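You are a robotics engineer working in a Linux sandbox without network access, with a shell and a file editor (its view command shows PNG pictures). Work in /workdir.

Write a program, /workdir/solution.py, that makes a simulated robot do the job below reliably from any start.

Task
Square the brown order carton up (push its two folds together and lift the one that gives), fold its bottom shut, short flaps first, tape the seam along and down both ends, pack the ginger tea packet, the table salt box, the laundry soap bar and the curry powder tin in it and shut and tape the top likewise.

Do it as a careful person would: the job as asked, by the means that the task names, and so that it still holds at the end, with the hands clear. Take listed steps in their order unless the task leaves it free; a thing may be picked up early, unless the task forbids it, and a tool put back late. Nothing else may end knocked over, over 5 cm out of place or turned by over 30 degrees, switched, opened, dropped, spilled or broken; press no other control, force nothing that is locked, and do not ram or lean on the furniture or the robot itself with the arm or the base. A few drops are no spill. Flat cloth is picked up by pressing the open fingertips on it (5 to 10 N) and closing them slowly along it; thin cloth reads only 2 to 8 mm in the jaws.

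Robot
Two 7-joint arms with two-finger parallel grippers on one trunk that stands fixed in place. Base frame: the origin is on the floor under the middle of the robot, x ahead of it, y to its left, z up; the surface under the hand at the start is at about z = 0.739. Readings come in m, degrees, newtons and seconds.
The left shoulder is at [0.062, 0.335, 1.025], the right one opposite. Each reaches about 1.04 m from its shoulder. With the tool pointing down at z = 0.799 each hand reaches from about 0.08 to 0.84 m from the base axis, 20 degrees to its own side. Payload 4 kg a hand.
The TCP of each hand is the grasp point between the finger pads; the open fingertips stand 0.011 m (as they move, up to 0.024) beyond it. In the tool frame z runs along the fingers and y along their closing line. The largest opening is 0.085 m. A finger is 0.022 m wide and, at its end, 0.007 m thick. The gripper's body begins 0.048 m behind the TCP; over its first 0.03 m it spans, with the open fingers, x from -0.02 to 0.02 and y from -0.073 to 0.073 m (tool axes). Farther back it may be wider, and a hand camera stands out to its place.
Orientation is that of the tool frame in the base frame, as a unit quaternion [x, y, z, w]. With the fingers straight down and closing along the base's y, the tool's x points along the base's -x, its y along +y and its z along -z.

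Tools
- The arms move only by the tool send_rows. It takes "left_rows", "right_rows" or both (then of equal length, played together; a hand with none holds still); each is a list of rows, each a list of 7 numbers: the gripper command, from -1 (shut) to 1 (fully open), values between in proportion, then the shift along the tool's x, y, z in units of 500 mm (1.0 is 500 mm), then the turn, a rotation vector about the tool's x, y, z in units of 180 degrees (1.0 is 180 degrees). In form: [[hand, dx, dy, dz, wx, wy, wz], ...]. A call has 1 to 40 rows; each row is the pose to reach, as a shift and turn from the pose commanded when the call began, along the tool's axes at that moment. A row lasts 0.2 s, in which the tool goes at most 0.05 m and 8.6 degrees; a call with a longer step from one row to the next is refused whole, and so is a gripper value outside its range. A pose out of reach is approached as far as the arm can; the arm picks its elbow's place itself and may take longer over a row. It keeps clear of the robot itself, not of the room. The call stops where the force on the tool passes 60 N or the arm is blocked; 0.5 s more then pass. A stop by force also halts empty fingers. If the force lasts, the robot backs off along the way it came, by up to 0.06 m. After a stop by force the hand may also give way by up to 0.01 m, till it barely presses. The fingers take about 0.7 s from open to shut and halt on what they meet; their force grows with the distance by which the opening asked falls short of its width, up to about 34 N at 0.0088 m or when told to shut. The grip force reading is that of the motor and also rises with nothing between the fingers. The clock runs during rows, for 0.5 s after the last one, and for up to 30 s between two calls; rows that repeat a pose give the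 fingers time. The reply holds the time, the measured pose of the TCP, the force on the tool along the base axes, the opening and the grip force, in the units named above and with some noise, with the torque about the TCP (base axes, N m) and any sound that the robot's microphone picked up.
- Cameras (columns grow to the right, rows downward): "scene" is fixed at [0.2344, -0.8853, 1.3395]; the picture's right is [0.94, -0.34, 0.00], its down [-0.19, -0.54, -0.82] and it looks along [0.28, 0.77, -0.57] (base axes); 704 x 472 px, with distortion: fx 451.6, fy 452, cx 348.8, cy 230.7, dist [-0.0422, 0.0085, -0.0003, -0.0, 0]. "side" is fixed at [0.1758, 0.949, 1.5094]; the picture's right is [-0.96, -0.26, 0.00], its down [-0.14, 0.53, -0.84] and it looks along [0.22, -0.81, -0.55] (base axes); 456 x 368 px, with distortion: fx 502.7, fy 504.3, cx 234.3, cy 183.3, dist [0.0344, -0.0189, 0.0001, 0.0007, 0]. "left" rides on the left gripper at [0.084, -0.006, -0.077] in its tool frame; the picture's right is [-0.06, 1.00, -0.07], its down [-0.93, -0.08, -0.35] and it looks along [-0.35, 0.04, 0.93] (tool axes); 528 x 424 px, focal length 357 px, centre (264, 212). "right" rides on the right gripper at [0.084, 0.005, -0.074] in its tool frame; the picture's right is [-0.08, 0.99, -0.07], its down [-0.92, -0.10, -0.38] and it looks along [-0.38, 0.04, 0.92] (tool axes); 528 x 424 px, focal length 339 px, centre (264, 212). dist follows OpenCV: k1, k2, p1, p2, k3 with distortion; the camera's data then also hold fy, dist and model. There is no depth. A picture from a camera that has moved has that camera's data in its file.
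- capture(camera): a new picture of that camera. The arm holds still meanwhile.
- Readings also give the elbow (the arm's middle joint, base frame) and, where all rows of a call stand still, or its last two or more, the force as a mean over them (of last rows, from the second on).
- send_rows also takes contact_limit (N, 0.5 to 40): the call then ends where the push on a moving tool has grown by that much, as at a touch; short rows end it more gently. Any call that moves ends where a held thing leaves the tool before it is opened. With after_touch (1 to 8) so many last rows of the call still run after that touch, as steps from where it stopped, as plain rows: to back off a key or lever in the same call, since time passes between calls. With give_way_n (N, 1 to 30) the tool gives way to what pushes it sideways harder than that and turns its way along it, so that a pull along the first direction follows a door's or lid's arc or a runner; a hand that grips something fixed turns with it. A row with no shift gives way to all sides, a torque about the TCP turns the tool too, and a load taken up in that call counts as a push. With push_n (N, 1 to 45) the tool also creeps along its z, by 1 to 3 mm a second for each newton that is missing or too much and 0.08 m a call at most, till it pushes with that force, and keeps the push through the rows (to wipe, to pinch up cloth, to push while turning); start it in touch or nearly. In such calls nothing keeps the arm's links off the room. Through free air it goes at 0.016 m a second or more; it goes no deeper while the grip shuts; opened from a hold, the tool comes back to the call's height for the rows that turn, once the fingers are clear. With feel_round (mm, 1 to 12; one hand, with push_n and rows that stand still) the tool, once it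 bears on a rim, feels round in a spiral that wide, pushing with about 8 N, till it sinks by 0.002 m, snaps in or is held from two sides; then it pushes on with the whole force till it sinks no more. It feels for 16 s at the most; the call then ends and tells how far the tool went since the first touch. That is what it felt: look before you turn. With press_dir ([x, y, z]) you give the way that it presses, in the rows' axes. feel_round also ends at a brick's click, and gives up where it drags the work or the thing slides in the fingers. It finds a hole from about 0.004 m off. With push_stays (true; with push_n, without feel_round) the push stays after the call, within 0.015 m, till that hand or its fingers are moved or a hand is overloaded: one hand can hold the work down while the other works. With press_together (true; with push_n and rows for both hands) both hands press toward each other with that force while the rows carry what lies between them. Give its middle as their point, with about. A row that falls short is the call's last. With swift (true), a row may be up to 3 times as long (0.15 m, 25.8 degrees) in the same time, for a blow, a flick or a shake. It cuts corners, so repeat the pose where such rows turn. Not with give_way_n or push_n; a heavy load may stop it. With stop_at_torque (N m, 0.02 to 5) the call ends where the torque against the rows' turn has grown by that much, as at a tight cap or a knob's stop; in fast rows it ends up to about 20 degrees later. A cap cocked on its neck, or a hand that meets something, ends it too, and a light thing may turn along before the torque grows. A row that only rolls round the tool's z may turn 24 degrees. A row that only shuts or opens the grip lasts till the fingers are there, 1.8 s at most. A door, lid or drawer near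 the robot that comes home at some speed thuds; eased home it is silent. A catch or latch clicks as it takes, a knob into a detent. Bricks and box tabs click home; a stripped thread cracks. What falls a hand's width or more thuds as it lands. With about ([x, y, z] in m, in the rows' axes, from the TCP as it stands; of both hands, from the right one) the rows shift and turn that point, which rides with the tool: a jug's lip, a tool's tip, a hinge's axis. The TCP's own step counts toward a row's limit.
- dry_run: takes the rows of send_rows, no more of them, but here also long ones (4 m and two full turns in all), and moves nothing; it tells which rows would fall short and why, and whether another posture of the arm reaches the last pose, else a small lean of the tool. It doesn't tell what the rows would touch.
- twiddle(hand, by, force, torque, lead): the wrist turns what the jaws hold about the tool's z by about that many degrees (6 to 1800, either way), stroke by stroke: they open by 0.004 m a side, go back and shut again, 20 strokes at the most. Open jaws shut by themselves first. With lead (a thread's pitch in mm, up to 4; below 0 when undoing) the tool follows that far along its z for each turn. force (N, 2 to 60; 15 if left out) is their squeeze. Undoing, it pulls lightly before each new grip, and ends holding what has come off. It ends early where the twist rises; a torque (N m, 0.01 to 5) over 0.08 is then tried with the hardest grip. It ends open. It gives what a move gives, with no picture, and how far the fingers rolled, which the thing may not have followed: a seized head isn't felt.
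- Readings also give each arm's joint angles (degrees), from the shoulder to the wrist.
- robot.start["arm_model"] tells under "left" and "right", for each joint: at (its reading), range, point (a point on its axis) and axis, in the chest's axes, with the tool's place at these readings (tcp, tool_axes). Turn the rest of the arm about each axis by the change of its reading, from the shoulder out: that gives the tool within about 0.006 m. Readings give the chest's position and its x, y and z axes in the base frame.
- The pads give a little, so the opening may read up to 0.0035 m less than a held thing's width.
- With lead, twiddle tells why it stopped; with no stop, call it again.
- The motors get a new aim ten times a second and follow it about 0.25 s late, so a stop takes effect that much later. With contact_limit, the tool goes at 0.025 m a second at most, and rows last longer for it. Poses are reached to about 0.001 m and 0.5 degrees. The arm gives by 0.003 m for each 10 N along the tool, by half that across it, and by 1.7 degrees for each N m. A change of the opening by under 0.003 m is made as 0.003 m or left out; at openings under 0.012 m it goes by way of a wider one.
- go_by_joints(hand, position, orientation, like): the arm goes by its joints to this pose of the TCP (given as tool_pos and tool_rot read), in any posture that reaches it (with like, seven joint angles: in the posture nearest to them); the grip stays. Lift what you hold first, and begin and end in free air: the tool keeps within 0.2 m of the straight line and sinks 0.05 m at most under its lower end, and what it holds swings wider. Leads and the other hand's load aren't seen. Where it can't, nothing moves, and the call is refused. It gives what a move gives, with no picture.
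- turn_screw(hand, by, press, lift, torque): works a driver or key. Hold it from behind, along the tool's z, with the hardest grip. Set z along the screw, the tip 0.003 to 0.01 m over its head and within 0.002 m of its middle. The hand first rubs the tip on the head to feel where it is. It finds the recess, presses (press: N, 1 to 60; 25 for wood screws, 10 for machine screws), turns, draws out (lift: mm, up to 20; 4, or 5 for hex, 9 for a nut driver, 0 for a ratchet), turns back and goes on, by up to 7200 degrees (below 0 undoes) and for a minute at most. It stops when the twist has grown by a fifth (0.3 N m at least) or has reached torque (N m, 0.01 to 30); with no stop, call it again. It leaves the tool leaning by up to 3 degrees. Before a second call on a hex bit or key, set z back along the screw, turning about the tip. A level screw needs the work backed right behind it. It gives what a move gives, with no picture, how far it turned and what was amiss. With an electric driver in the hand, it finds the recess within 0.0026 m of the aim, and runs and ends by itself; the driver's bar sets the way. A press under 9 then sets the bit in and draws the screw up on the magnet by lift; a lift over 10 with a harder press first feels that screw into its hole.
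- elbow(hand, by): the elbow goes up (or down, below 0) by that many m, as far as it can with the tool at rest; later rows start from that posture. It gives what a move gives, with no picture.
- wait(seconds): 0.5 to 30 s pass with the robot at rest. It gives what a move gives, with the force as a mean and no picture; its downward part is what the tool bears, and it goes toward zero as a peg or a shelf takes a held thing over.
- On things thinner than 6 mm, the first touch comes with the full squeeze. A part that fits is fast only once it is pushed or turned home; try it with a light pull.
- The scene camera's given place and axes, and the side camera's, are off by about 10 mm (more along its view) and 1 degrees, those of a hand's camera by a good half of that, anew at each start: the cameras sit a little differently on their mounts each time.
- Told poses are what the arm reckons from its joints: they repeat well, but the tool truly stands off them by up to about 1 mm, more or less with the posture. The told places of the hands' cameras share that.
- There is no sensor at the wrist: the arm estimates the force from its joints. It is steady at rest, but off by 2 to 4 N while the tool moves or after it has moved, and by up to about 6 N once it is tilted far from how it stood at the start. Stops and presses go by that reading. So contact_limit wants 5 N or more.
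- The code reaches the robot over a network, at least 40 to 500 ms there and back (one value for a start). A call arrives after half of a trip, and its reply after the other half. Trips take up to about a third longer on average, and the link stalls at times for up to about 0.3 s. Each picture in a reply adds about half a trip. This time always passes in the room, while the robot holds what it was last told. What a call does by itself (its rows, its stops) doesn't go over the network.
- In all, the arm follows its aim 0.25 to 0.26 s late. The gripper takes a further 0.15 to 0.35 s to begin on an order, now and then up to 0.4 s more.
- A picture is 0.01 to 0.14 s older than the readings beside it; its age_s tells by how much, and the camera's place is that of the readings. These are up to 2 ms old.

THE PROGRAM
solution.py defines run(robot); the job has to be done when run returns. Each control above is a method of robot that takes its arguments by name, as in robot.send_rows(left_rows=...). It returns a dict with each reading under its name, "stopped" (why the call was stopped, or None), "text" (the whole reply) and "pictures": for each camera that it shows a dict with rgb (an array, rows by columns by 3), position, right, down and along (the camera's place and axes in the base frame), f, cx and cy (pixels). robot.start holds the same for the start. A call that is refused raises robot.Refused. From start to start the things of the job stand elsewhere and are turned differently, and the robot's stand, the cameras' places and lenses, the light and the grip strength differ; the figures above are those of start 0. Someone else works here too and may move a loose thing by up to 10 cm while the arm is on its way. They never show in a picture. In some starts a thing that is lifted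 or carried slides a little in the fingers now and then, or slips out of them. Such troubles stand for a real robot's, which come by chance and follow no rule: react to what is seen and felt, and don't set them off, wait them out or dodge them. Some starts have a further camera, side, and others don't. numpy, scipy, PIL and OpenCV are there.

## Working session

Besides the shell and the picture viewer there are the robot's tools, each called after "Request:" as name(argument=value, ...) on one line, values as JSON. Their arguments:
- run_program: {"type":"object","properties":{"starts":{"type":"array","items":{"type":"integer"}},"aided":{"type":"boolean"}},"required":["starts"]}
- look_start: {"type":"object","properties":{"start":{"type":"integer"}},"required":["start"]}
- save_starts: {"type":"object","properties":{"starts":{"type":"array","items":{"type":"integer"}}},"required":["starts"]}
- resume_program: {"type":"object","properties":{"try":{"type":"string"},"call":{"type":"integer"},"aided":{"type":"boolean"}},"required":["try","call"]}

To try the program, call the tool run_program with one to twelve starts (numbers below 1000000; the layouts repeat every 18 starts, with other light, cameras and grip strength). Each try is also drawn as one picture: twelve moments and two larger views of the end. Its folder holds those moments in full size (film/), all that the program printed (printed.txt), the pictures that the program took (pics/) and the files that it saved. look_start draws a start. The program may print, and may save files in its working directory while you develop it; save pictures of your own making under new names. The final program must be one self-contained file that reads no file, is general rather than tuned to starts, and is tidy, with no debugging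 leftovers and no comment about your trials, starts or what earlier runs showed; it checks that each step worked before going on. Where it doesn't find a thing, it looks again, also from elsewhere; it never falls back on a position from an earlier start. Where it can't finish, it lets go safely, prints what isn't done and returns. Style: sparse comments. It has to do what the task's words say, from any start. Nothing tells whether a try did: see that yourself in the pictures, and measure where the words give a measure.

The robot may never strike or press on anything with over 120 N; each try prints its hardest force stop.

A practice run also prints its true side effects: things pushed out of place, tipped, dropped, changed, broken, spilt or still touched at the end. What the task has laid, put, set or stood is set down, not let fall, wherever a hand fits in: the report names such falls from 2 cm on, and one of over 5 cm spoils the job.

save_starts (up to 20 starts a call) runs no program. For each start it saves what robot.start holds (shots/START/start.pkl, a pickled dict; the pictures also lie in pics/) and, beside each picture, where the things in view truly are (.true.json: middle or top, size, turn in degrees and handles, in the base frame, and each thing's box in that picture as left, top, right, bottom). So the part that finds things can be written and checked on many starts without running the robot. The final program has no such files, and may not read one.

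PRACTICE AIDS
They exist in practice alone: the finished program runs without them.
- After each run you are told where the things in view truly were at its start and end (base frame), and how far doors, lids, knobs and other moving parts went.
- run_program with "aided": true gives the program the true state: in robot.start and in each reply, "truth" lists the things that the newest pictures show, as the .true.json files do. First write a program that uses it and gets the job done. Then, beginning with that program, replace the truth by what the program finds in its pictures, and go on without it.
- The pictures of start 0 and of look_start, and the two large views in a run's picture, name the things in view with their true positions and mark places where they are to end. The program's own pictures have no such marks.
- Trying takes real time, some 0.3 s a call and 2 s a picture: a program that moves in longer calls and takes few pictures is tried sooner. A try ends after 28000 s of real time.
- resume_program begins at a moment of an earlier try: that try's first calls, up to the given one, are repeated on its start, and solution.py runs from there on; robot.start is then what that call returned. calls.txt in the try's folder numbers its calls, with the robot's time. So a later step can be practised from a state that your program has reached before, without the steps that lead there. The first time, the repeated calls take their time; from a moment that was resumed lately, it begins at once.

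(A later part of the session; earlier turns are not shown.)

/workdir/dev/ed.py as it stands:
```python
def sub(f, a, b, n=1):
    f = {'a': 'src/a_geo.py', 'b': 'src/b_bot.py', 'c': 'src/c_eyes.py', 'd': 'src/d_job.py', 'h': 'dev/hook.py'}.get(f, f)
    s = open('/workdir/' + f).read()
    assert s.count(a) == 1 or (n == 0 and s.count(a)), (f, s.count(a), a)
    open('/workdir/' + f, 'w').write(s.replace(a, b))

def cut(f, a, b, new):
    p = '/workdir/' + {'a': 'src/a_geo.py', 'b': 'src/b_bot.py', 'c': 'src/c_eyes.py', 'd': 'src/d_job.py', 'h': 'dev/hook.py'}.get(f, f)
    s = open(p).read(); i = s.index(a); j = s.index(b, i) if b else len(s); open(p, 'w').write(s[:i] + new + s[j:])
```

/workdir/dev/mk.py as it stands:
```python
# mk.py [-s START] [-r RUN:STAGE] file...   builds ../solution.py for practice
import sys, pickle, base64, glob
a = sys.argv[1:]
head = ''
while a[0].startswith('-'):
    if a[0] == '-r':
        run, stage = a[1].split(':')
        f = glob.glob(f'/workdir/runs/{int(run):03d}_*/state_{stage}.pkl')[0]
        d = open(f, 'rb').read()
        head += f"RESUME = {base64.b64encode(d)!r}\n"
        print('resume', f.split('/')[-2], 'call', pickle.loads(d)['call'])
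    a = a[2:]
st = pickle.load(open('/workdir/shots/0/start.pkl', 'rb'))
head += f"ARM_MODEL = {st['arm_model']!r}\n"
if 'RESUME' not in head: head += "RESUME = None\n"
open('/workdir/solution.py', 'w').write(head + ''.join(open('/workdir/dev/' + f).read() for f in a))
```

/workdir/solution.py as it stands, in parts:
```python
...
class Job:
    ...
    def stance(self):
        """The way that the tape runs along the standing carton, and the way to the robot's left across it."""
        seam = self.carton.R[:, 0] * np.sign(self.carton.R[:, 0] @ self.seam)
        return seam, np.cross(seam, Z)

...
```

```bash
cd /workdir && sed -n 935,1310p solution.py
```

```text
                ('put the tape gun aside', self.return_gun, self.gun_is_back),
                ('turn it upright', lambda: self.tumble(1), lambda: self.carton.R[2, 2] > 0.5),
                ('line it up again', self.line_up, lambda: self.placed(0, self.seam)),
                ('spread the top flaps', self.spread, lambda: self.carton.lean() < -25),
                ('pack the goods', self.pack, lambda: not self.loose),
                ('shut and tape the top', self.seal, self.sealed),
                ('put the tape gun back', self.return_gun, self.gun_is_back)]

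    def achieve(self, action, done):
        upset = False
        for _ in range(2 * TRIES):
            if not upset and done():
                return
            try:
                (self.withdraw if upset else action)()
                if self.seam is not None:
                    self.eyes.find(CARTON)
                upset = False
            except Trouble as trouble:
                print(f'Setback: {trouble}')
                upset = True
        require(not upset and done(), 'trying again did not help')

    def withdraw(self):
        """Takes the hands off the work and puts back what they hold."""
        bot = self.bot
        for h in HANDS[::-1]:
            p, R = bot.aim[h]
            if p[2] < bot.table + 0.24:
                bot.attempt({h: (p + (Z - R[:, 2]) * 0.045, R)}, pace=0.015)
        for h in HANDS:
            if bot.load[h]:
                self.put(*self.taken[h])
        self.eyes.park(*HANDS)

    def expect(self, *cartons):
        """The next look tells whether the carton has become one of these or is as it was."""
        self.things[CARTON], *self.eyes.otherwise = *cartons, self.carton

    def placed(self, axis, way):
        return (np.linalg.norm((self.carton.centre - self.station)[:2]) < 0.025
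                and abs(self.carton.R[:, axis] @ way) > cos_sin(8)[0])

    def is_square(self):
        return self.carton.corner > 76

    def sealed(self):
        return self.taped[self.carton.upper] and self.carton.lean() == 90

    def gun_is_back(self):
        return self.gun_place is None

    def survey(self):
        bot, eyes = self.bot, self.eyes
        self.things.pop(CARTON, None)
        eyes.look_round()
        flat = next(eyes.leads(CARTON), None)
        require(flat, f'the {CARTON} is not to be seen')
        self.things[CARTON] = flat
        (above, on), = bot.best(lambda *style: [[self.on_flat('left', *style, z) for z in (0.12, 0)]], *STANCES, jaw=SHUT)
        bot.travel([above, on], SHUT)
        self.level(self.feel(on, 0.02))
        bot.move(above)
        eyes.calibrate()
        eyes.look_round()
        eyes.find(CARTON, ['right'])
        for name in (LEAFLET, GUN):
            eyes.find(name, ['right'])
        eyes.park('right')
        for name in GOODS:
            eyes.find(name, ['left'])
        self.choose_station()

    def on_flat(self, h, lean, roll, height):
        """Shut fingertips over that hand's end of the flat carton."""
        out = self.carton.R[:, 0] * self.bot.arm[h].side
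        return self.pressing(h, np.r_[(self.carton.centre + out * 0.13)[:2], self.bot.table + FLAT_TOP[h] + height], lean, roll)

    def pressing(self, h, point, lean, roll):
        away = swung(X, Y, heading(point - self.bot.arm[h].shoulder))
        return {h: touching(frame(swung(-Z, away, lean), away) @ turn(Z, roll), point, Z)}

    def feel(self, step, doubt):
        """How much higher than expected the hand meets what lies under it."""
        bot, (h,) = self.bot, step
        bot.move(raised(step, doubt), pace=0.02, hold=2)
        require(bot.attempt(raised(step, -doubt - 0.004), pace=0.0015, contact_limit=7), 'the table is not to be felt')
        rise = bot.pose(h)[0][2] - step[h][0][2]
        bot.move(raised(step, rise + 0.005), hold=1)
        bot.settle(h, bot.aim[h])
        return rise

    def level(self, rise):
        self.bot.table += rise
        for thing in self.things.values():
            thing.centre = thing.centre + Z * rise

    def spots(self, edge, leaflet, gun):
        """Places on the table, and how much each lacks of that room to its edges, the leaflet and the tape gun."""
        grid = np.array([(x, y, self.bot.table + 0.02)
                         for x in np.arange(0.28, 0.76, 0.01) for y in np.arange(-0.4, 0.55, 0.01)])
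        return grid, (np.maximum(0, edge + self.eyes.top.distance(grid))
                      + np.maximum(0, leaflet - self.things[LEAFLET].distance(grid))
                      + np.maximum(0, gun - self.things[GUN].distance(grid)))

    def choose_station(self):
        """Settles where the carton is worked on, which way its seam runs, and how the tape gun is held."""
        bot = self.bot
        spots, lack = self.spots(0.14, 0.18, 0.27)
        off = np.linalg.norm(spots[:, :2] - HANDY, axis=1) / 0.1
        self.station = spots[(off ** 3 + (lack / 0.005) ** 2).argmin()]
        tops = [np.r_[self.station[:2], bot.table + height] for height in (0.105, 0.18)]
        gun = self.things[GUN]

        def strain(choice):
            seam, grasp = choice[0], gun_grasp(*choice[1])
            return (sum(bot.rate(wielded(sum(self.taping(top, seam), []), grasp), SHUT, (CARTON, *GOODS)) for top in tops)
                    + bot.rate({'right': carried(grasp, 0, gun.centre, gun.R)}, SHUT, (GUN, CARTON)))

        seams = [swung(X, Y, deg) for deg in range(170, 226, 5)]
        self.seam, self.gun_style = min(itertools.product(seams, GRASPS), key=strain)

    def crowding(self, name, points, room):
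        """How much these points lack of that room to the work, the flat carton and the other goods."""
        work = Box(self.station, np.eye(3), WORK_AREA)
        boxes = [work, self.carton] + [self.things[good] for good in GOODS if good != name]
        return sum(np.maximum(0, room - box.distance(points)) for box in boxes)

    def in_the_way(self):
        return [name for name in GOODS if self.crowding(name, self.things[name].spine(), 0.055).any()]

    def make_room(self):
        todo = self.in_the_way()
        while todo:
            name = self.easiest(todo)
            good = self.eyes.find(name, ['left'])
            spots, lack = self.spots(0.06, 0.13, 0.12)
            lack += self.crowding(name, spots, 0.1)
            spot = spots[(np.linalg.norm(spots - good.centre, axis=1) - spots[:, 1] * 0.5 + 100 * lack).argmin()]
            self.transfer(name, np.r_[spot[:2], self.bot.table], range(-180, 180, 45), 0.07)
            self.eyes.park('right')
            todo.remove(name)

    def draw_in(self):
        """Slides the flat carton under both hands' fingertips to the station."""
        bot, flat = self.bot, self.carton
        goal, yaw = np.r_[self.station[:2], flat.centre[2]], -heading(flat.R[:, 2])

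        def motion(h, *style):
            def at(s, height):
                to = flat.centre + s * (goal - flat.centre)
                return {h: carried(self.on_flat(h, *style, height)[h], flat.centre, to, turn(Z, yaw * s * s))}

            return [at(0, 0.1), at(0, 0.01)], [at(s, -DRAG) for s in np.linspace(0, 1, 9)], [at(1, 0.1)]

        phases = near, slide, leave = bot.each(motion, *STANCES, jaw=SHUT)
        bot.travel(sum(phases, []), SHUT)
        bot.move(near)
        bot.move(slide, pace=0.008, deg=3)
        bot.move(leave)
        self.things[CARTON] = flat.but(centre=goal, R=turn(Z, yaw) @ flat.R)

    def square(self):
        """The folds give only where the fingers' edges meet them at the height of the crease. Card springs back,
        so the corner is taken well past square."""
        bot, flat = self.bot, self.carton
        left, _, back = flat.R.T
        half, wall = HALF_LENGTH - SKIN, 2 * (HALF_WIDTH - SKIN)
        base = np.r_[flat.centre[:2], bot.table] + left * cos_sin(flat.corner)[0] * wall / 2
        rise = dict.fromkeys(HANDS, 0.0)

        def foot(corner):
            return base - left * np.interp(corner, [max(30, flat.corner), 90], [0, cos_sin(flat.corner)[0] * wall / 2])

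        def at(tilt, camera, corner, squeeze=0.0, press=0.005, away=0.0):
            up = swung(Z, -back, tilt * min(1, (corner - 2) / 40))
            R = frame(-swung(up, left, np.interp(corner, [30, 95], [6, 35])), left)
            prop = foot(corner) + left * (half + 2 * SKIN * cos_sin(corner)[1] - squeeze + away) + Z * (0.0016 + away)
            edge = foot(corner) - left * (half - squeeze) + Z * SKIN + swung(-left, Z, corner) * (wall - press)
            S = frame(-swung(up, -left, np.interp(corner, [30, 90], [10, 4])), back * camera)
            poses = touching(R, prop, left, Z), (edge - S @ [0, -np.sign(S[:, 1] @ left) * OPEN / 2, tip_length(OPEN)], S)
            return {h: shifted(pose, Z * rise[h]) for h, pose in zip(HANDS, poses)}

        def motion(*style):
            ready = at(*style, flat.corner, -0.012, 0)
            return ([raised(ready, 0.1)], [ready], [at(*style, flat.corner, 0.005, 0)],
                    [at(*style, 30, squeeze, 0) for squeeze in np.arange(0.006, 0.035, 0.004) if flat.corner < 20],
                    [at(*style, corner) for corner in range(45, 101, 5) if corner > flat.corner],
                    [at(*style, 100, away=0.15)], [at(*style, corner, away=0.15) for corner in range(104, 134, 4)],
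                    [at(*style, corner, 0, 0.002, 0.15) for corner in range(124, 75, -8)] + [at(*style, 74, 0, -0.06, 0.15)])

        jaw, styles = {'left': 0, 'right': OPEN}, ((0, -12, 12, 24), (1, -1))
        phases = bot.best(motion, *styles, jaw=jaw)
        bot.travel(sum(phases, []), jaw)
        self.eyes.confirm(CARTON, HANDS)
        if flat.corner < 20:
            felt = [self.feel(raised(only(h, phases[1])[0], -OFF_TABLE[h]), 0.006) for h in HANDS]
            self.level(np.mean(felt))
            rise.update(zip(HANDS, felt + np.array([0.5, 1]) * (0, 0.002, -0.002)[self.pushes % 3]))
            self.pushes += 1
        above, ready, touch, pushes, lift, leave, crease, ease = bot.best(motion, *styles, jaw=jaw)
        bot.move(ready, pace=0.015)
        self.expect(*(flat.but(centre=foot(corner) + swung(-left, Z, corner) * wall / 2 + Z * 2 * SKIN, corner=corner)
                      for corner in (84, 60, 35)))
        bot.move(touch, pace=0.003, hold=1)
        for push in pushes:
            bot.move(push, pace=0.01, hold=2)
            if sum((bot.pose(h)[0] - pushes[0][h][0]) @ swung(left, -Z, 12) * bot.arm[h].side for h in HANDS) < 0.015:
                break
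            if push is pushes[-1] or bot.force('left') @ left > 38:
                bot.move(touch + ready + above, pace=0.01)
                raise Trouble('the folds do not give')
        bot.move(lift, pace=0.01)
        bot.move(leave)
        bot.move(crease, pace=0.012, hold=14)
        bot.move(ease)

    def upend(self):
        self.achieve(self.square, self.is_square)
        self.tumble(0)

    def tumble(self, axis):
        """Clamps the carton between both hands and gives it a quarter turn about one of its level axes."""
        bot, carton = self.bot, self.carton
        side = carton.R[:, axis] * np.sign(carton.R[1, axis])
        ahead = np.cross(side, Z)
        yaw = turn(Z, 90 - heading(side))
        after = carton.but(R=yaw @ turn(side, 90) @ carton.R, corner=90)
        corners = after.panels().reshape(-1, 3)

        def place(roll, lift):
            R = yaw @ turn(side, roll)
            return np.r_[self.station[:2], bot.table + lift - (corners @ (R @ carton.R)[2]).min()], R

        def motion(h, roll, slope):
            n, up = side * bot.arm[h].side, swung(Z, ahead, roll)

            def clamp(apart, to=carton.centre, R=np.eye(3)):
                pose = touching(frame(-swung(n, up, slope), -up), carton.centre + n * (half + apart), n, gap=OPEN)
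                return {h: carried(pose, carton.centre, to, R)}

            return ([raised(clamp(0.04), 0.06), clamp(0.03)], [clamp(-CLAMP)],
                    [raised(clamp(-CLAMP), 0.025)] + [clamp(-CLAMP, *place(r, 0.025)) for r in range(0, 91, 10)],
                    [clamp(apart, *place(90, 0.001)) for apart in (-CLAMP, 0.02)], [clamp(0.045, *place(90, 0.06))])

        half = (HALF_LENGTH, HALF_WIDTH)[axis] + SKIN
        phases = near, close, carry, release, leave = bot.each(motion, range(-70, 1, 10), (15, 25, 40, 55), jaw=WIDE)
        bot.travel(sum(phases, []), WIDE)
        bot.move(near)
        bot.move(close, pace=0.005, hold=2)
        self.expect(after.but(centre=place(90, 0)[0]), *(carton.sheared(corner) for corner in (60, 35) if axis == 0))
        why = bot.attempt(carry, pace=0.015, deg=5)
        if why:
            bot.move(carry[:1] + close + near[::-1], pace=0.01, deg=5)
            raise Trouble(why)
        bot.move(release, pace=0.005)
        bot.move(leave)

    def line_up(self):
        """Pinches both short flaps and turns the carton, held square, till its seam runs the way the tape will."""
        bot, carton = self.bot, self.carton
        end = carton.R[:, 0] * np.sign(carton.R[:, 0] @ (Y - self.seam))
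        wall = carton.R @ swung(-X, Y, carton.corner)
        skew, yaw = wrap(heading(carton.R[:, 1]) - heading(wall)), wrap(heading(-self.seam) - heading(end))
        goal = np.r_[self.station[:2], carton.centre[2]]
        jaw = dict.fromkeys(HANDS, 0.035)

        def motion(h, camera, lean):
            def at(s):
                R = turn(Z, s * (yaw + skew)) @ frame(-swung(Z, wall, lean), wall * camera)
                out = turn(Z, s * yaw) @ end * bot.arm[h].side
                tip = carton.centre + s * (goal - carton.centre) + out * HALF_LENGTH + Z * (SHORT_HINGE + FLAP - 0.028)
                return {h: (tip - R[:, 2] * tip_length(0), R)}

            return ([raised(at(0), 0.06), at(0)], [raised(at(s), 0.006) for s in np.linspace(0, 1, 13)] + [at(1)],
                    [raised(at(1), 0.06)])

        phases = near, carry, leave = bot.each(motion, (1, -1), range(-30, 31, 15), jaw=jaw)
        bot.travel(sum(phases, []), jaw)
        bot.move(near, pace=0.015, contact_limit=BUMP)
        bot.grip(**SHUT)
        self.expect(carton.but(centre=goal, R=turn(Z, yaw) @ carton.R, corner=90))
        try:
            require(all(bot.gap(h) > 0.002 for h in HANDS), 'the fingers missed a flap')
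            bot.move(carry, pace=0.015, deg=5)
        finally:
            bot.grip(**jaw)
        bot.move(leave)

    def stance(self):
        """The way that the tape runs along the standing carton, and the way to the robot's left across it."""
        seam = self.carton.R[:, 0] * np.sign(self.carton.R[:, 0] @ self.seam)
        return seam, np.cross(seam, Z)

    def seal(self):
        self.taped[self.carton.upper] = False
        self.achieve(self.return_gun, self.gun_is_back)
        if self.carton.lean() < 25:
            self.fold_short_flaps()
        self.fold_long_flaps()
        self.tape()
        self.taped[self.carton.upper] = True
        self.put(*self.taken['right'])

    def fold_short_flaps(self):
        """Ends with the open right hand holding both of them down."""
        bot, carton = self.bot, self.carton
        seam, left = self.stance()

        def short(R, out, fold, reach, aside, **fingers):
            hinge = carton.centre + out * HALF_LENGTH + Z * SHORT_HINGE + aside
            return on_flap(R, hinge, out, fold, reach, **fingers)

        def motion(camera, lean, slant, veer):
            spanning = frame(-swung(Z, -left, lean), -left * camera)
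            outer = -np.sign(spanning[:, 1] @ seam)
            leaning = frame(-swung(Z, swung(seam, left, veer), slant), seam)

            def at(near, far):
                return {'left': short(leaning, seam, near, np.interp(near, [0, 55], [0.055, 0.03]), -left * 0.03),
                        'right': short(spanning, -seam, far, 0.058, -left * 0.02, gap=OPEN, finger=outer)}

            folding = [at(max(fold, 1.5 * fold), min(fold, 44)) for fold in range(-16, 65, 8)]
            closing = [at(96, fold) for fold in range(54, 95, 10)]
            gone = {**closing[-1], 'left': shifted(closing[-1]['left'], leaning[:, 2] * -0.12)}
            return [raised(at(-25, -25), 0.07), at(-25, -25)], folding, closing, [gone]

        jaw = {'left': 0, 'right': OPEN}
        phases = near, folding, closing, gone = bot.best(motion, (1, -1), (0, 8), (25, 35), (20, 35, 55), jaw=jaw)
        bot.travel(sum(phases, []), jaw)
        bot.move(near)
        self.eyes.otherwise = [carton.folded(60, 0)]
        bot.move(folding, pace=0.012, hold=2)
        bot.insist('left', folding[-1])
        bot.move(only('right', closing), pace=0.012, hold=2)
        bot.insist('right', closing[-1])
        bot.move(only('left', gone))
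        bot.insist('right', closing[-1])
        require(within(bot.pose('right'), closing[-1]['right'], 0.007), 'the short flaps do not go down')

    def fold_long_flaps(self):
        """Ends with the left hand on the seam, holding both of them down."""
        bot, carton = self.bot, self.carton
        seam, left = self.stance()

        def motion(h, lean, cant, camera):
            out = left * bot.arm[h].side
            hinge = carton.centre + out * HALF_WIDTH + Z * LONG_HINGE
            R = frame(-swung(swung(Z, out, lean), -seam, cant), swung(out, -Z, lean) * camera)
            folding = [on_flap(R, hinge, out, -8, 0.055)]
            start = shifted(folding[0], out * 0.077 - Z * 0.011)
            for fold in range(0, 91, 10):
                # Bearing down on the flap's edge, rather than pushing its face, keeps the carton from tipping.
                on_edge = fold < 90 - lean
                reach = np.interp(fold, [0, 10, 60, 90], [FLAP, 0.072, 0.072, 0.065]) - (0 if on_edge else 0.015)
                point = hinge + swung(Z, -out, fold) * reach + swung(out, Z, fold) * SKIN
                folding.append((point - R @ [camera * (-0.004 if on_edge else 0.011), 0, tip_length(0)], R))
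            phases = [shifted(start, Z * 0.06), start], folding + [shifted(folding[-1], -Z * HOLD_DOWN)]
            return [[{**bot.aim, h: pose} for pose in phase] for phase in phases]

        self.eyes.otherwise = [carton.folded(70, 5), carton.folded(90, 50)]
        for h in HANDS:
            phases = bot.best(motion, [h], (25, 35, 45), (0, 8, 16), (1, -1), jaw={h: 0})
            near, folding = (only(h, phase) for phase in phases)
            bot.travel(near + folding, SHUT)
            bot.move(near)
            bot.move(folding, pace=0.012, hold=8)
            if h == 'left':
                bot.move({'right': shifted(bot.aim['right'], Z * 0.11)}, pace=0.015)
            require(abs(bot.pose(h)[0][2] - folding[-2][h][0][2]) < 0.007, f'the {h} flap does not lie down')

        hold = self.taping(carton.top(), seam)[0][0]['left']
        bot.move([{'left': shifted(bot.aim['left'], Z * 0.005)}, {'left': shifted(hold, Z * (HOLD_DOWN + 0.001))},
                  {'left': hold}], pace=0.006, deg=4, hold=2)
        bot.move({'right': shifted(bot.aim['right'], Z * 0.08 - left * 0.05)}, pace=0.015)
        self.things[CARTON] = carton.folded(90, 90)
```

```bash
cd /workdir && sed -n 1310,1641p solution.py
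```

```text
        self.things[CARTON] = carton.folded(90, 90)

    def taping(self, top, seam, last_tilt=55):
        """The left hand holds the flaps down; the gun's roller goes up one end, along, and down the other."""
        left = np.cross(seam, Z)
        R = frame(-swung(Z, left, 25), left)
        edge = left * -0.011 * cos_sin(25)[0] - Z * HOLD_DOWN
        on_seam = touching(R, top + seam * 0.05 + left * 0.004 + edge, Z)
        beside = touching(R, top + seam * 0.02 + left * 0.064 + edge, Z)
        end = HALF_LENGTH + SKIN
        wall, lid = ROLLER_RADIUS - WALL_PRESS, ROLLER_RADIUS - TOP_PRESS

        def at(hold, s, z, tilt):
            return {'left': hold, 'right': (top + seam * s + Z * z, frame(-left, -swung(Z, seam, tilt)))}

        depths, sag = (-0.01, -0.027, -TAB), 0.005
        marks = [(s, lid, np.interp(s, [-0.085, 0.104], [5, 55])) for s in np.linspace(-0.098, 0.104, 10)]
        return ([at(on_seam, -end - 0.035, 0.04, 5), at(on_seam, -end - 0.024, -TAB, 5)],
                [at(on_seam, -end - wall, z, 5) for z in depths[::-1]],
                [at(on_seam, s, 0.022, 5) for s in (-end - ROLLER_RADIUS, marks[0][0])],
                [at(on_seam, *mark) for mark in marks[:2]],
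                [at(pose, *marks[1]) for pose in (shifted(on_seam, Z * 0.025), shifted(beside, Z * 0.025), beside)],
                [at(beside, *mark) for mark in marks[2:]],
                [at(beside, end + s, z, last_tilt) for s, z in ((-0.004, 0.02), (0.02, 0.02), (0.02, depths[0] + sag))],
                [at(beside, end + wall, z + sag, last_tilt) for z in depths],
                [at(beside, end + wall, sag - TAB, tilt) for tilt in range(last_tilt - 8, 26, -5)])

    def last_tilt(self, top, seam):
        """The more squarely the gun points at the near end, the less it pries at a weak grip, but that takes room."""
        def fits(tilt):
            poses = by_hand(wielded(sum(self.taping(top, seam, tilt)[-3:], []), self.gun_hold))['right']
            butts = np.array([gun.centre + gun.R @ BUTT for gun in (held_gun(pose, self.gun_hold) for pose in poses)])
            return arm.plan(poses)[0] < 260 and np.linalg.norm((butts - arm.shoulder)[:, :2], axis=1).min() > 0.11

        arm = self.bot.arm['right']
        return next(filter(fits, (75, 70, 65, 60) if self.bot.last['right_grip_force'] < 28 else ()), 55)

    def tape(self):
        bot, eyes = self.bot, self.eyes
        eyes.otherwise = []
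        carton = eyes.find(CARTON, ['right'])
        eyes.otherwise = [carton.folded(90, 50)]
        seam, left = self.stance()
        phases = self.taping(carton.top(), seam)
        gun = eyes.find(GUN, ['right'])
        require(within(bot.pose('left'), phases[0][0]['left'], 0.04), 'the flaps are no longer held')
        self.take_gun(gun)
        for _ in range(2):
            if self.droop() > 9:
                self.straighten_gun()
            bot.travel(only('right', wielded(sum(phases, []), self.gun_hold)), skip=(GUN,))
            self.check_gun()
        try:
            self.roll_tape(*self.taping(carton.top(), seam, self.last_tilt(carton.top(), seam)))
        finally:
            reached = self.roller() - carton.top()
            for away in (seam * np.sign(reached @ seam) * 0.035 + Z * 0.005, Z * (0.105 - reached[2])):
                bot.attempt({'right': shifted(bot.aim['right'], away)}, pace=0.015)
            bot.attempt({'left': shifted(bot.aim['left'], Z * 0.08 + left * 0.05)}, pace=0.015)

    def return_gun(self):
        gun, place = self.eyes.find(GUN, ['right']), self.gun_place
        if within((gun.centre, gun.R), (place.centre, place.R), 0.02):
            self.gun_place = None
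        elif self.room_round(gun, [BUTT, HANDLE]).min() < 0.075:
            self.drag_gun(gun)
        elif gun.R[2, 2] < 0:
            self.flip_gun(gun)
        else:
            self.take_gun(gun)
            self.put(*self.taken['right'])

    def room_round(self, gun, points, shift=0):
        return np.min([self.things[name].distance(gun.centre + points @ gun.R.T + shift) for name in (CARTON, LEAFLET)], 0)

    def drag_gun(self, gun):
        """Slides a fallen gun under the fingertips, out to where a hand fits over its handle."""
        bot, body = self.bot, np.array(GUN_SPHERES)
        hub = np.r_[(gun.centre + gun.R @ ROLL)[:2], bot.table + GUN_SIZE[2]]

        def hampered(shift):
            rubs = sum(np.maximum(0, body[:, 3] - self.room_round(gun, body[:, :3], shift * s)).max() for s in (0.2, 0.4, 0.7))
            tight = max(0, 0.11 - self.room_round(gun, [BUTT, HANDLE], shift).min(), 0.08 + self.eyes.top.distance(hub + shift))
            return 20 * rubs + 5 * tight + np.linalg.norm(gun.centre + shift - self.gun_place.centre)

        def motion(*style):
            return [[self.pressing('right', hub + way * s + Z * z, *style) for s, z in phase]
                    for phase in ([(0, 0.09), (0, 0.01)], [(0, -DRAG), (0.5, -DRAG), (1, -DRAG), (1, 0.07)])]

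        way = min((swung(X, Y, deg) * far for deg in range(0, 360, 15) for far in (0.06, 0.12, 0.18, 0.24)), key=hampered)
        near, slide = bot.best(motion, *STANCES, jaw=SHUT, skip=(GUN,))
        bot.travel(near + slide, SHUT)
        bot.move(near, pace=0.015, contact_limit=BUMP)
        bot.move(slide, pace=0.008)
        self.things[GUN] = gun.but(centre=gun.centre + way)

    def flip_gun(self, gun):
        """Lifted by its butt, a gun that fell on its roll swings down in the fingers and is trailed onto its plate."""
        bot = self.bot

        def arc(lying, sweep, camera, lean):
            nose, butt = unit(lying.R[:, 0] * [1, 1, 0]), np.r_[(lying.centre + lying.R @ BUTT)[:2], bot.table + 0.005]
            return [{'right': touching(frame(swung(-Z, nose, lean * s), nose * camera),
                                       butt + nose * sweep + swung(-nose * sweep, Z * 0.25, 75 * s), Z, gap=0.045)}
                    for s in np.linspace(0, 1, 9)]

        def motion(camera, lean):
            up, down = arc(gun, 0.25, camera, lean), arc(self.gun_place, 0.335, -camera, 45)[::-1]
            return up + [raised(up[-1], 0.06)], [raised(down[0], 0.06)] + down

        up, down = bot.best(motion, (1, -1), (45, 30), jaw={'right': 0.045}, skip=(GUN,))
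        self.seize(GUN, up[0], 0.045, 0, [(0, 0, 0.17, 0.085), (0, 0, 0.25, 0.05)])
        bot.move(up, pace=0.015)
        bot.travel(down, skip=(GUN,))
        bot.move(down[:-1], pace=0.015)
        bot.attempt(down[-1], pace=0.005, contact_limit=BUMP)
        self.let_go(down[-1], 0.09, 0.045)
        self.things[GUN] = self.gun_place

    def take_gun(self, gun):
        self.gun_place = self.gun_place or gun
        grasp = gun_grasp(*self.gun_style)
        take = {'right': carried(grasp, 0, gun.centre, gun.R)}
        self.seize(GUN, take, 0.05, 0, gun_spheres(grasp))
        self.taken['right'] = GUN, {'right': carried(grasp, 0, self.gun_place.centre, self.gun_place.R)}, 0.09, 0.05
        self.gun_seen = self.eyes.gun_in_hand(self.gun_style)
        self.gun_bias = self.gun_seen - self.gun_style
        self.lift(take)
        self.check_gun()

    def check_gun(self):
        """Follows the gun where it has slid or turned in the fingers."""
        self.gun_seen = self.eyes.gun_in_hand(self.gun_seen)
        self.gun_hold = gun_grasp(*self.gun_seen - self.gun_bias)
        self.bot.load['right'] = gun_spheres(self.gun_hold)

    def droop(self):
        return (self.gun_style + self.gun_bias - self.gun_seen)[0]

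    def straighten_gun(self):
        """A gun that has drooped is hung nose down, where it droops no more, and turned back against the carton."""
        seam, left = self.stance()
        wall = self.carton.top() - seam * 0.03 - left * (HALF_WIDTH + SKIN) - Z * 0.04

        def hung(grasp, apart):
            return {'right': carried(grasp, NOSE, wall - left * apart, frame(-left, -Z))}

        near, straight = hung(self.gun_hold, 0.06), gun_grasp(*self.gun_style)
        steps = [hung(self.gun_hold, 0.008), hung(straight, -0.004), hung(straight, 0.05)]
        self.bot.travel([near] + steps, skip=(GUN,))
        self.bot.move(steps, pace=0.01, deg=3)
        self.check_gun()
        self.gun_bias[0] -= np.clip(self.droop(), 0, 5)     # a creep toward the fingertips looks like a slight droop

    def roller(self):
        gun = held_gun(self.bot.pose('right'), self.gun_hold)
        return gun.centre + gun.R @ ROLLER

    def roll_tape(self, near, up, over, start, swap, along, corner, down, cut):
        """The tape is heard to rip off the roll for each stretch that sticks, and to snap when it is cut."""
        bot, offset, snug = self.bot, np.zeros(3), self.bot.gap('right')
        seam, left = self.stance()

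        def go(steps, shift=offset, pace=0.005):
            bot.move(only('right', wielded(steps, self.gun_hold, shift)), pace=pace, deg=3, hold=2)

        def pried(mark, way):
            """Keeps the roller at its mark where the push has turned the gun in a weak grip and parted the fingers."""
            p, R = mark['right']
            lever = R @ (ROLLER - HANDLE)
            turned = turn(left, np.sign(np.cross(lever, way) @ left) * 1800 * max(0, bot.gap('right') - snug))
            stray = turned @ lever - lever
            return {'right': (p + stray - way * (stray @ way), turned @ R)}

        def lay(marks, way):
            for before, mark in zip(marks[1:2] + marks, marks):
                bot.heard = ''
                for _ in range(8):
                    go([pried(mark, way)])
                    stuck, off = 'rip' in bot.heard, self.roller() - mark['right'][0]
                    lack = ROLLER_GIVE - (offset - off) @ way
                    offset[:] += way * np.clip(lack, -0.002 if stuck else 0.001, 0.003) - left * (off @ left) / 2
                    if stuck:
                        break
                    if lack < 0:
                        self.check_gun()
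                        go([mark, before], way * -0.014)
                        go([before])
                require(stuck and ('snap' not in bot.heard or mark is down[-1]), 'the tape does not stick')

        def begin(lead, marks, way, doubt):
            go(lead, 0, 0.012)
            offset[:] = -way * doubt
            lay(marks, way)

        require(abs(snug - 0.022) < 0.005, f'the {GUN} sits askew in the fingers')
        begin(near, up, seam, 0.007)
        begin(over, start, -Z, 0.001)
        bot.move(only('left', swap), pace=0.015, hold=2)
        lay(along, -Z)
        begin(corner, down, -seam, 0.003)
        for step in cut:
            if not bot.heard.endswith('snap'):
                go([step])
        require('snap' in bot.heard, 'the tape was not cut')

    def spread(self):
        """Bends the long top flaps outward, so that a hand with its camera fits in."""
        bot, carton = self.bot, self.carton
        seam, left = self.stance()

        def motion(lean):
            def at(fold):
                return {h: on_flap(frame(-swung(Z, out, lean), out), carton.centre + out * HALF_WIDTH + Z * LONG_HINGE,
                                   -out, fold, 0.06) for h, out in zip(HANDS, (left, -left))}

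            return ([raised(at(-12), 0.06), at(-12)], [at(fold) for fold in range(0, 81, 10)],
                    [at(fold) for fold in range(70, 19, -10)] + [raised(at(20), 0.06)])

        phases = near, bend, leave = bot.best(motion, (20, 30), jaw=SHUT)
        bot.travel(sum(phases, []), SHUT)
        bot.move(near)
        self.expect(carton.folded(0, -45))
        bot.move(bend, pace=0.012, hold=12)
        bot.move(leave)

    def seize(self, name, take, opening, squeeze, spheres):
        bot, (h,) = self.bot, take
        bot.travel([raised(take, 0.09), take], {h: opening})
        self.eyes.confirm(name, [h])
        bot.move(take, pace=0.015, contact_limit=BUMP)
        bot.grip(**{h: squeeze})
        if not bot.holds(h):
            bot.grip(**{h: opening})
            raise Trouble(f'the fingers missed the {name}')
        bot.load[h], self.taken[h] = spheres, (name, take, 0.07, opening)

    def lift(self, take):
        self.bot.move([raised(take, z) for z in (0.002, 0.006, 0.012, 0.02, 0.07)], pace=0.012, hold=2)

    def put(self, name, place, height, opening, leeway=0.04):
        bot, (h,) = self.bot, place
        bot.travel([raised(place, height), place], skip=(name,))
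        bot.attempt(raised(place, -0.001), pace=0.01, contact_limit=BUMP)
        if bot.pose(h)[0][2] > place[h][0][2] + leeway:
            bot.move(raised(place, height), pace=0.015)
            raise Trouble(f'something is in the way of the {name}')
        self.let_go(place, height, opening)

    def let_go(self, place, height, opening):
        bot, (h,) = self.bot, place
        bot.load[h] = []
        bot.grip(**{h: opening})
        bot.move(raised(place, height), pace=0.015)

    def grasp(self, name, h, twist, lean):
        good = self.things[name]
        camera = turn(Z, twist) @ good.R[:, 0]
        R = frame(-swung(Z, -camera, lean), camera)
        return {h: (good.centre + Z * (good.half[2] - 0.021) - R[:, 2] * tip_length(2 * good.half[1]), R)}

    def easiest(self, names):
        def effort(name):
            jaw = dict.fromkeys(HANDS, 2 * self.things[name].half[1] + 0.014)
            return min(self.bot.rate(self.grasp(name, h, twist, 0), jaw, (name,)) for h in HANDS for twist in twists(name))

        return min(names, key=effort)

    def transfer(self, name, foot, headings, lift, skip=()):
        bot, good = self.bot, self.things[name]
        width, goal = 2 * good.half[1], foot + Z * good.half[2]
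        opening = width + 0.014

        def motion(h, twist, lean, facing):
            take = self.grasp(name, h, twist, lean)
            place = {h: carried(take[h], good.centre, goal, turn(Z, facing - heading(take[h][1][:, 0])))}
            return [raised(take, 0.07), take], [raised(place, lift), place]

        (_, take), (_, place) = bot.best(motion, HANDS, twists(name), (0, 5, 10), headings,
                                         jaw=dict.fromkeys(HANDS, opening), skip=(name, *skip))
        h, = take
        self.eyes.park(other(h))
        self.seize(name, take, opening, width - 0.003, [(x, 0, 0.02, 0.032) for x in (-0.03, 0, 0.03)])
        try:
            self.lift(take)
            self.put(name, place, lift, width + 0.007, 0.012)
        finally:
            if not bot.load[h]:     # set down or slipped, it lies under the hand
                p, R = carried((good.centre, good.R), take[h][0], bot.aim[h][0], bot.aim[h][1] @ take[h][1].T)
                self.things[name] = good.but(centre=np.r_[p[:2], goal[2]], R=turn(Z, heading(R[:, 0])))

    def in_carton(self, name):
        return self.carton.folded(0, 0).distance(self.things[name].centre) < 0

    def take_stock(self):
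        """Returns the goods that are still to be packed."""
        for name in filter(self.in_carton, list(self.loose)):
            if not self.eyes.shows(name):
                with contextlib.suppress(Trouble):      # if it is not on the table either, the walls hide it
                    self.eyes.find(name, ['left'])
            if self.in_carton(name):
                self.loose.remove(name)
                self.stacks[np.sign((self.things[name].centre - self.carton.centre) @ self.seam)].append(name)
        return self.loose

    def pack(self):
        """Two stacks, layer by layer: the tallest thing shares one with the lowest, and the tin bears nothing."""
        while self.take_stock():
            order = sorted(GOODS, key=lambda good: self.things[good].half[2])
            mate = dict(zip(order, order[::-1]))
            name = self.easiest([good for good in self.loose if good != TIN and mate[good] in self.loose] or self.loose)
            end = min(self.stacks, key=lambda e: (self.stacks[e] != [mate[name]], len(self.stacks[e])))
            self.eyes.find(name, ['left'])
            seam, left = self.stance()
            height = 4 * SKIN + sum(2 * self.things[good].half[2] for good in self.stacks[end])
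            foot = np.r_[(self.carton.centre + seam * end * 0.039)[:2], self.bot.table + height]
            self.transfer(name, foot, (heading(left), heading(-left)), 0.21 - height, (CARTON, *GOODS.keys() - self.loose))
            self.eyes.find(CARTON)


def run(robot):
    job = Job(robot)
    steps = job.steps()
    for k, (task, action, done) in enumerate(steps):
        try:
            job.achieve(action, done)
        except (Trouble, robot.Refused) as trouble:
            print(f'Could not {task} ({trouble}). Not done: ' + ', '.join(step[0] for step in steps[k:]) + '.')
            with contextlib.suppress(Trouble, robot.Refused):
                job.withdraw()
            return
    print('The carton is packed and sealed.')
```

```bash
cd /workdir && python3 - <<'E'
exec(open('dev/ed.py').read())
sub('d','''        """Bends the long top flaps outward, so that a hand with its camera fits in."""
        bot, carton = self.bot, self.carton
        seam, left = self.stance()''','''        """Bends the long top flaps outward, so that a hand with its camera fits in."""
        bot, carton = self.bot, self.carton
        _, left = self.stance()''')
E
./mk.py -f && python3 dev/lint.py; cp solution.py keep/final_v2.py; cp -r src keep/src_v2; wc -l solution.py
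```

```text
1641 solution.py
```

Request:
run_program(starts=[3016,3017,3018,3019,3020,3021,3022,3023,3024,3025])

```text
start 3016: the program ran to its end; ended at 1206 s after 488 calls; force stops 0; side effects: none; picture: runs/083_start3016/film.png
truly, at the start (base frame, m): brown order carton middle [0.577, -0.194, 0.734], turned -108.0 degrees; ginger tea packet middle [0.495, 0.044, 0.75], turned -67.0 degrees; brown order carton inside top [0.534, -0.18, 0.81], turned -108.0 degrees; table salt box middle [0.65, -0.022, 0.752], turned 139.0 degrees; laundry soap bar middle [0.52, 0.163, 0.749], turned 40.0 degrees; curry powder tin middle [0.666, 0.051, 0.753], turned 44.0 degrees; brown order carton back bottom flap middle [0.446, -0.309, 0.743], turned to 0.0 degrees (shut 90.0, open 0.0); brown order carton back wall middle [0.53, -0.337, 0.743], turned to 178.0 degrees (shut 90.0, open 0.0); brown order carton front bottom flap middle [0.492, -0.166, 0.734], turned to 0.0 degrees (shut 90.0, open 0.0); brown order carton left bottom flap middle [0.505, -0.139, 0.74], turned to 0.0 degrees (shut 90.0, open 0.0); brown order carton right bottom flap middle [0.44, -0.339, 0.736], turned to -0.0 degrees (shut 90.0, open 0.0); brown order carton left wall middle [0.586, -0.165, 0.74], turned to 2.0 degrees (shut 90.0, open 0.0); brown order carton right wall middle [0.521, -0.365, 0.736], turned to 2.0 degrees (shut 90.0, open 0.0); brown order carton back top flap middle [0.614, -0.364, 0.743], turned to 0.0 degrees (shut 90.0, open 0.0); brown order carton left top flap middle [0.667, -0.192, 0.74], turned to 0.0 degrees (shut 90.0, open 0.0); brown order carton front top flap middle [0.661, -0.222, 0.734], turned to 0.0 degrees (shut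 90.0, open 0.0)
truly, at the end (base frame, m): brown order carton middle [0.482, -0.07, 0.784], turned 13.0 degrees; ginger tea packet middle [0.466, -0.152, 0.757], turned -76.0 degrees; brown order carton inside top [0.499, -0.144, 0.74], turned 13.0 degrees; table salt box middle [0.465, -0.152, 0.795], turned 104.0 degrees; laundry soap bar middle [0.538, -0.136, 0.756], turned -76.0 degrees; curry powder tin middle [0.541, -0.132, 0.794], turned -8.0 degrees; brown order carton front top flap middle [0.491, -0.107, 0.835], turned to 90.3 degrees (shut 90.0, open 0.0); brown order carton back top flap middle [0.513, -0.181, 0.835], turned to 90.3 degrees (shut 90.0, open 0.0); brown order carton left top flap middle [0.435, -0.159, 0.831], turned to 90.0 degrees (shut 90.0, open 0.0); brown order carton right top flap middle [0.569, -0.129, 0.831], turned to 90.0 degrees (shut 90.0, open 0.0); brown order carton back wall middle [0.522, -0.218, 0.784], turned to 91.9 degrees (shut 90.0, open 0.0); brown order carton left wall middle [0.398, -0.169, 0.784], turned to 88.1 degrees (shut 90.0, open 0.0); brown order carton right wall middle [0.606, -0.119, 0.784], turned to 88.1 degrees (shut 90.0, open 0.0); brown order carton left bottom flap middle [0.435, -0.159, 0.737], turned to 89.7 degrees (shut 90.0, open 0.0); brown order carton back bottom flap middle [0.513, -0.181, 0.734], turned to 90.0 degrees (shut 90.0, open 0.0); brown order carton front bottom flap middle [0.491, -0.107, 0.734], turned to 90.0 degrees (shut 90.0, open 0.0)
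truly, parts that move: brown order carton back bottom flap turns from 90 (shut) to 0 (open) degrees: 0 at the start, -1 to 90.3 on the way, 90 at the end; brown order carton back wall turns from 90 (shut) to 0 (open) degrees: 178 at the start, 46.2 to 178 on the way, 91.9 at the end; brown order carton front bottom flap turns from 90 (shut) to 0 (open) degrees: 0 at the start, 0 to 90.5 on the way, 90 at the end; brown order carton left bottom flap turns from 90 (shut) to 0 (open) degrees: 0 at the start, -0.5 to 95.1 on the way, 89.7 at the end; brown order carton right bottom flap turns from 90 (shut) to 0 (open) degrees: -0 at the start, -0.3 to 95.3 on the way, 89.7 at the end; brown order carton left wall turns from 90 (shut) to 0 (open) degrees: 2 at the start, 2 to 133.8 on the way, 88.1 at the end; brown order carton right wall turns from 90 (shut) to 0 (open) degrees: 2 at the start, 2 to 133.8 on the way, 88.1 at the end; brown order carton back top flap turns from 90 (shut) to 0 (open) degrees: 0 at the start, -78.9 to 90.3 on the way, 90.3 at the end
The carton is packed and sealed.

start 3017: the program ran to its end; ended at 1111 s after 510 calls; force stops 0; side effects: none; picture: runs/083_start3017/film.png
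truly, at the start (base frame, m): brown order carton middle [0.49, -0.207, 0.75], turned -96.0 degrees; ginger tea packet middle [0.584, 0.015, 0.766], turned -77.0 degrees; brown order carton inside top [0.446, -0.202, 0.827], turned -96.0 degrees; table salt box middle [0.495, 0.212, 0.768], turned -65.0 degrees; laundry soap bar middle [0.476, 0.084, 0.765], turned 134.0 degrees; curry powder tin middle [0.657, -0.037, 0.769], turned 33.0 degrees; brown order carton back wall middle [0.474, -0.356, 0.759], turned to 178.0 degrees (shut 90.0, open 0.0); brown order carton back top flap middle [0.562, -0.366, 0.759], turned to 0.0 degrees (shut 90.0, open 0.0); brown order carton back bottom flap middle [0.385, -0.346, 0.759], turned to 0.0 degrees (shut 90.0, open 0.0); red tape gun middle [0.446, -0.613, 0.777], turned 9.0 degrees; brown order carton front top flap middle [0.578, -0.217, 0.75], turned to 0.0 degrees (shut 90.0, open 0.0); brown order carton left wall middle [0.493, -0.177, 0.757], turned to 2.0 degrees (shut 90.0, open 0.0); brown order carton front bottom flap middle [0.402, -0.197, 0.75], turned to 0.0 degrees (shut 90.0, open 0.0); brown order carton left top flap middle [0.578, -0.186, 0.757], turned to 0.0 degrees (shut 90.0, open 0.0); brown order carton left bottom flap middle [0.409, -0.168, 0.757], turned to 0.0 degrees (shut 90.0, open 0.0); carton leaflet middle [0.813, -0.23, 0.881], turned -95.0 degrees
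truly, at the end (base frame, m): brown order carton middle [0.481, -0.057, 0.801], turned 13.0 degrees; ginger tea packet middle [0.464, -0.142, 0.773], turned -77.0 degrees; table salt box middle [0.463, -0.142, 0.811], turned -77.0 degrees; laundry soap bar middle [0.537, -0.126, 0.772], turned 103.0 degrees; curry powder tin middle [0.538, -0.124, 0.81], turned -44.0 degrees; brown order carton front top flap middle [0.489, -0.095, 0.851], turned to 90.3 degrees (shut 90.0, open 0.0); brown order carton back top flap middle [0.509, -0.169, 0.851], turned to 90.3 degrees (shut 90.0, open 0.0); brown order carton left top flap middle [0.432, -0.147, 0.848], turned to 90.0 degrees (shut 90.0, open 0.0); brown order carton right top flap middle [0.566, -0.117, 0.848], turned to 90.0 degrees (shut 90.0, open 0.0); brown order carton back wall middle [0.518, -0.206, 0.801], turned to 91.0 degrees (shut 90.0, open 0.0); brown order carton left wall middle [0.395, -0.156, 0.801], turned to 89.0 degrees (shut 90.0, open 0.0); brown order carton right wall middle [0.604, -0.108, 0.801], turned to 89.0 degrees (shut 90.0, open 0.0); brown order carton left bottom flap middle [0.432, -0.147, 0.754], turned to 89.7 degrees (shut 90.0, open 0.0); brown order carton back bottom flap middle [0.509, -0.169, 0.75], turned to 90.0 degrees (shut 90.0, open 0.0); brown order carton front bottom flap middle [0.489, -0.095, 0.75], turned to 90.0 degrees (shut 90.0, open 0.0); red tape gun middle [0.447, -0.615, 0.777], turned 10.0 degrees
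truly, parts that move: brown order carton back wall turns from 90 (shut) to 0 (open) degrees: 178 at the start, 47.6 to 178 on the way, 91 at the end; brown order carton back top flap turns from 90 (shut) to 0 (open) degrees: 0 at the start, -80.6 to 90.3 on the way, 90.3 at the end; brown order carton back bottom flap turns from 90 (shut) to 0 (open) degrees: 0 at the start, 0 to 90.3 on the way, 90 at the end; brown order carton front top flap turns from 90 (shut) to 0 (open) degrees: 0 at the start, -77.9 to 90.6 on the way, 90.3 at the end; brown order carton left wall turns from 90 (shut) to 0 (open) degrees: 2 at the start, 2 to 132.4 on the way, 89 at the end; brown order carton front bottom flap turns from 90 (shut) to 0 (open) degrees: 0 at the start, 0 to 90.6 on the way, 90 at the end; brown order carton left top flap turns from 90 (shut) to 0 (open) degrees: 0 at the start, -1.5 to 97.2 on the way, 90 at the end; brown order carton left bottom flap turns from 90 (shut) to 0 (open) degrees: 0 at the start, -0.2 to 94.5 on the way, 89.7 at the end
The carton is packed and sealed.

start 3018: the program ran to its end; ended at 1414 s after 598 calls; force stops 0; side effects: none; picture: runs/083_start3018/film.png
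truly, at the start (base frame, m): brown order carton middle [0.43, -0.141, 0.733], turned -69.0 degrees; ginger tea packet middle [0.566, 0.252, 0.749], turned -18.0 degrees; brown order carton inside top [0.389, -0.157, 0.81], turned -69.0 degrees; table salt box middle [0.403, 0.092, 0.751], turned 91.0 degrees; laundry soap bar middle [0.556, 0.138, 0.748], turned -176.0 degrees; curry powder tin middle [0.449, 0.232, 0.752], turned -64.0 degrees; brown order carton back wall middle [0.484, -0.281, 0.742], turned to 178.0 degrees (shut 90.0, open 0.0); brown order carton back top flap middle [0.567, -0.248, 0.742], turned to 0.0 degrees (shut 90.0, open 0.0); brown order carton right wall middle [0.495, -0.309, 0.736], turned to 2.0 degrees (shut 90.0, open 0.0); brown order carton right top flap middle [0.575, -0.278, 0.736], turned to -0.0 degrees (shut 90.0, open 0.0); brown order carton back bottom flap middle [0.402, -0.313, 0.742], turned to 0.0 degrees (shut 90.0, open 0.0); brown order carton left wall middle [0.419, -0.113, 0.74], turned to 2.0 degrees (shut 90.0, open 0.0); brown order carton front top flap middle [0.513, -0.109, 0.733], turned to 0.0 degrees (shut 90.0, open 0.0); brown order carton right bottom flap middle [0.416, -0.339, 0.736], turned to -0.0 degrees (shut 90.0, open 0.0); brown order carton left top flap middle [0.498, -0.082, 0.74], turned to 0.0 degrees (shut 90.0, open 0.0); brown order carton front bottom flap middle [0.347, -0.173, 0.733], turned to 0.0 degrees (shut 90.0, open 0.0)
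truly, at the end (base frame, m): brown order carton middle [0.474, 0.006, 0.784], turned 20.0 degrees; ginger tea packet middle [0.465, -0.082, 0.756], turned -70.0 degrees; brown order carton inside top [0.5, -0.066, 0.739], turned 20.0 degrees; table salt box middle [0.463, -0.081, 0.794], turned 110.0 degrees; laundry soap bar middle [0.535, -0.053, 0.755], turned 110.0 degrees; curry powder tin middle [0.534, -0.055, 0.793], turned -79.0 degrees; brown order carton back top flap middle [0.512, -0.103, 0.834], turned to 90.2 degrees (shut 90.0, open 0.0); brown order carton front top flap middle [0.487, -0.03, 0.834], turned to 90.3 degrees (shut 90.0, open 0.0); brown order carton left top flap middle [0.435, -0.09, 0.831], turned to 90.0 degrees (shut 90.0, open 0.0); brown order carton right top flap middle [0.564, -0.043, 0.831], turned to 90.0 degrees (shut 90.0, open 0.0); brown order carton back wall middle [0.525, -0.139, 0.784], turned to 89.8 degrees (shut 90.0, open 0.0); brown order carton left wall middle [0.399, -0.102, 0.784], turned to 90.2 degrees (shut 90.0, open 0.0); brown order carton right wall middle [0.6, -0.031, 0.784], turned to 90.2 degrees (shut 90.0, open 0.0); brown order carton left bottom flap middle [0.435, -0.09, 0.737], turned to 89.7 degrees (shut 90.0, open 0.0); brown order carton back bottom flap middle [0.512, -0.103, 0.733], turned to 90.0 degrees (shut 90.0, open 0.0); brown order carton front bottom flap middle [0.487, -0.03, 0.733], turned to 90.0 degrees (shut 90.0, open 0.0)
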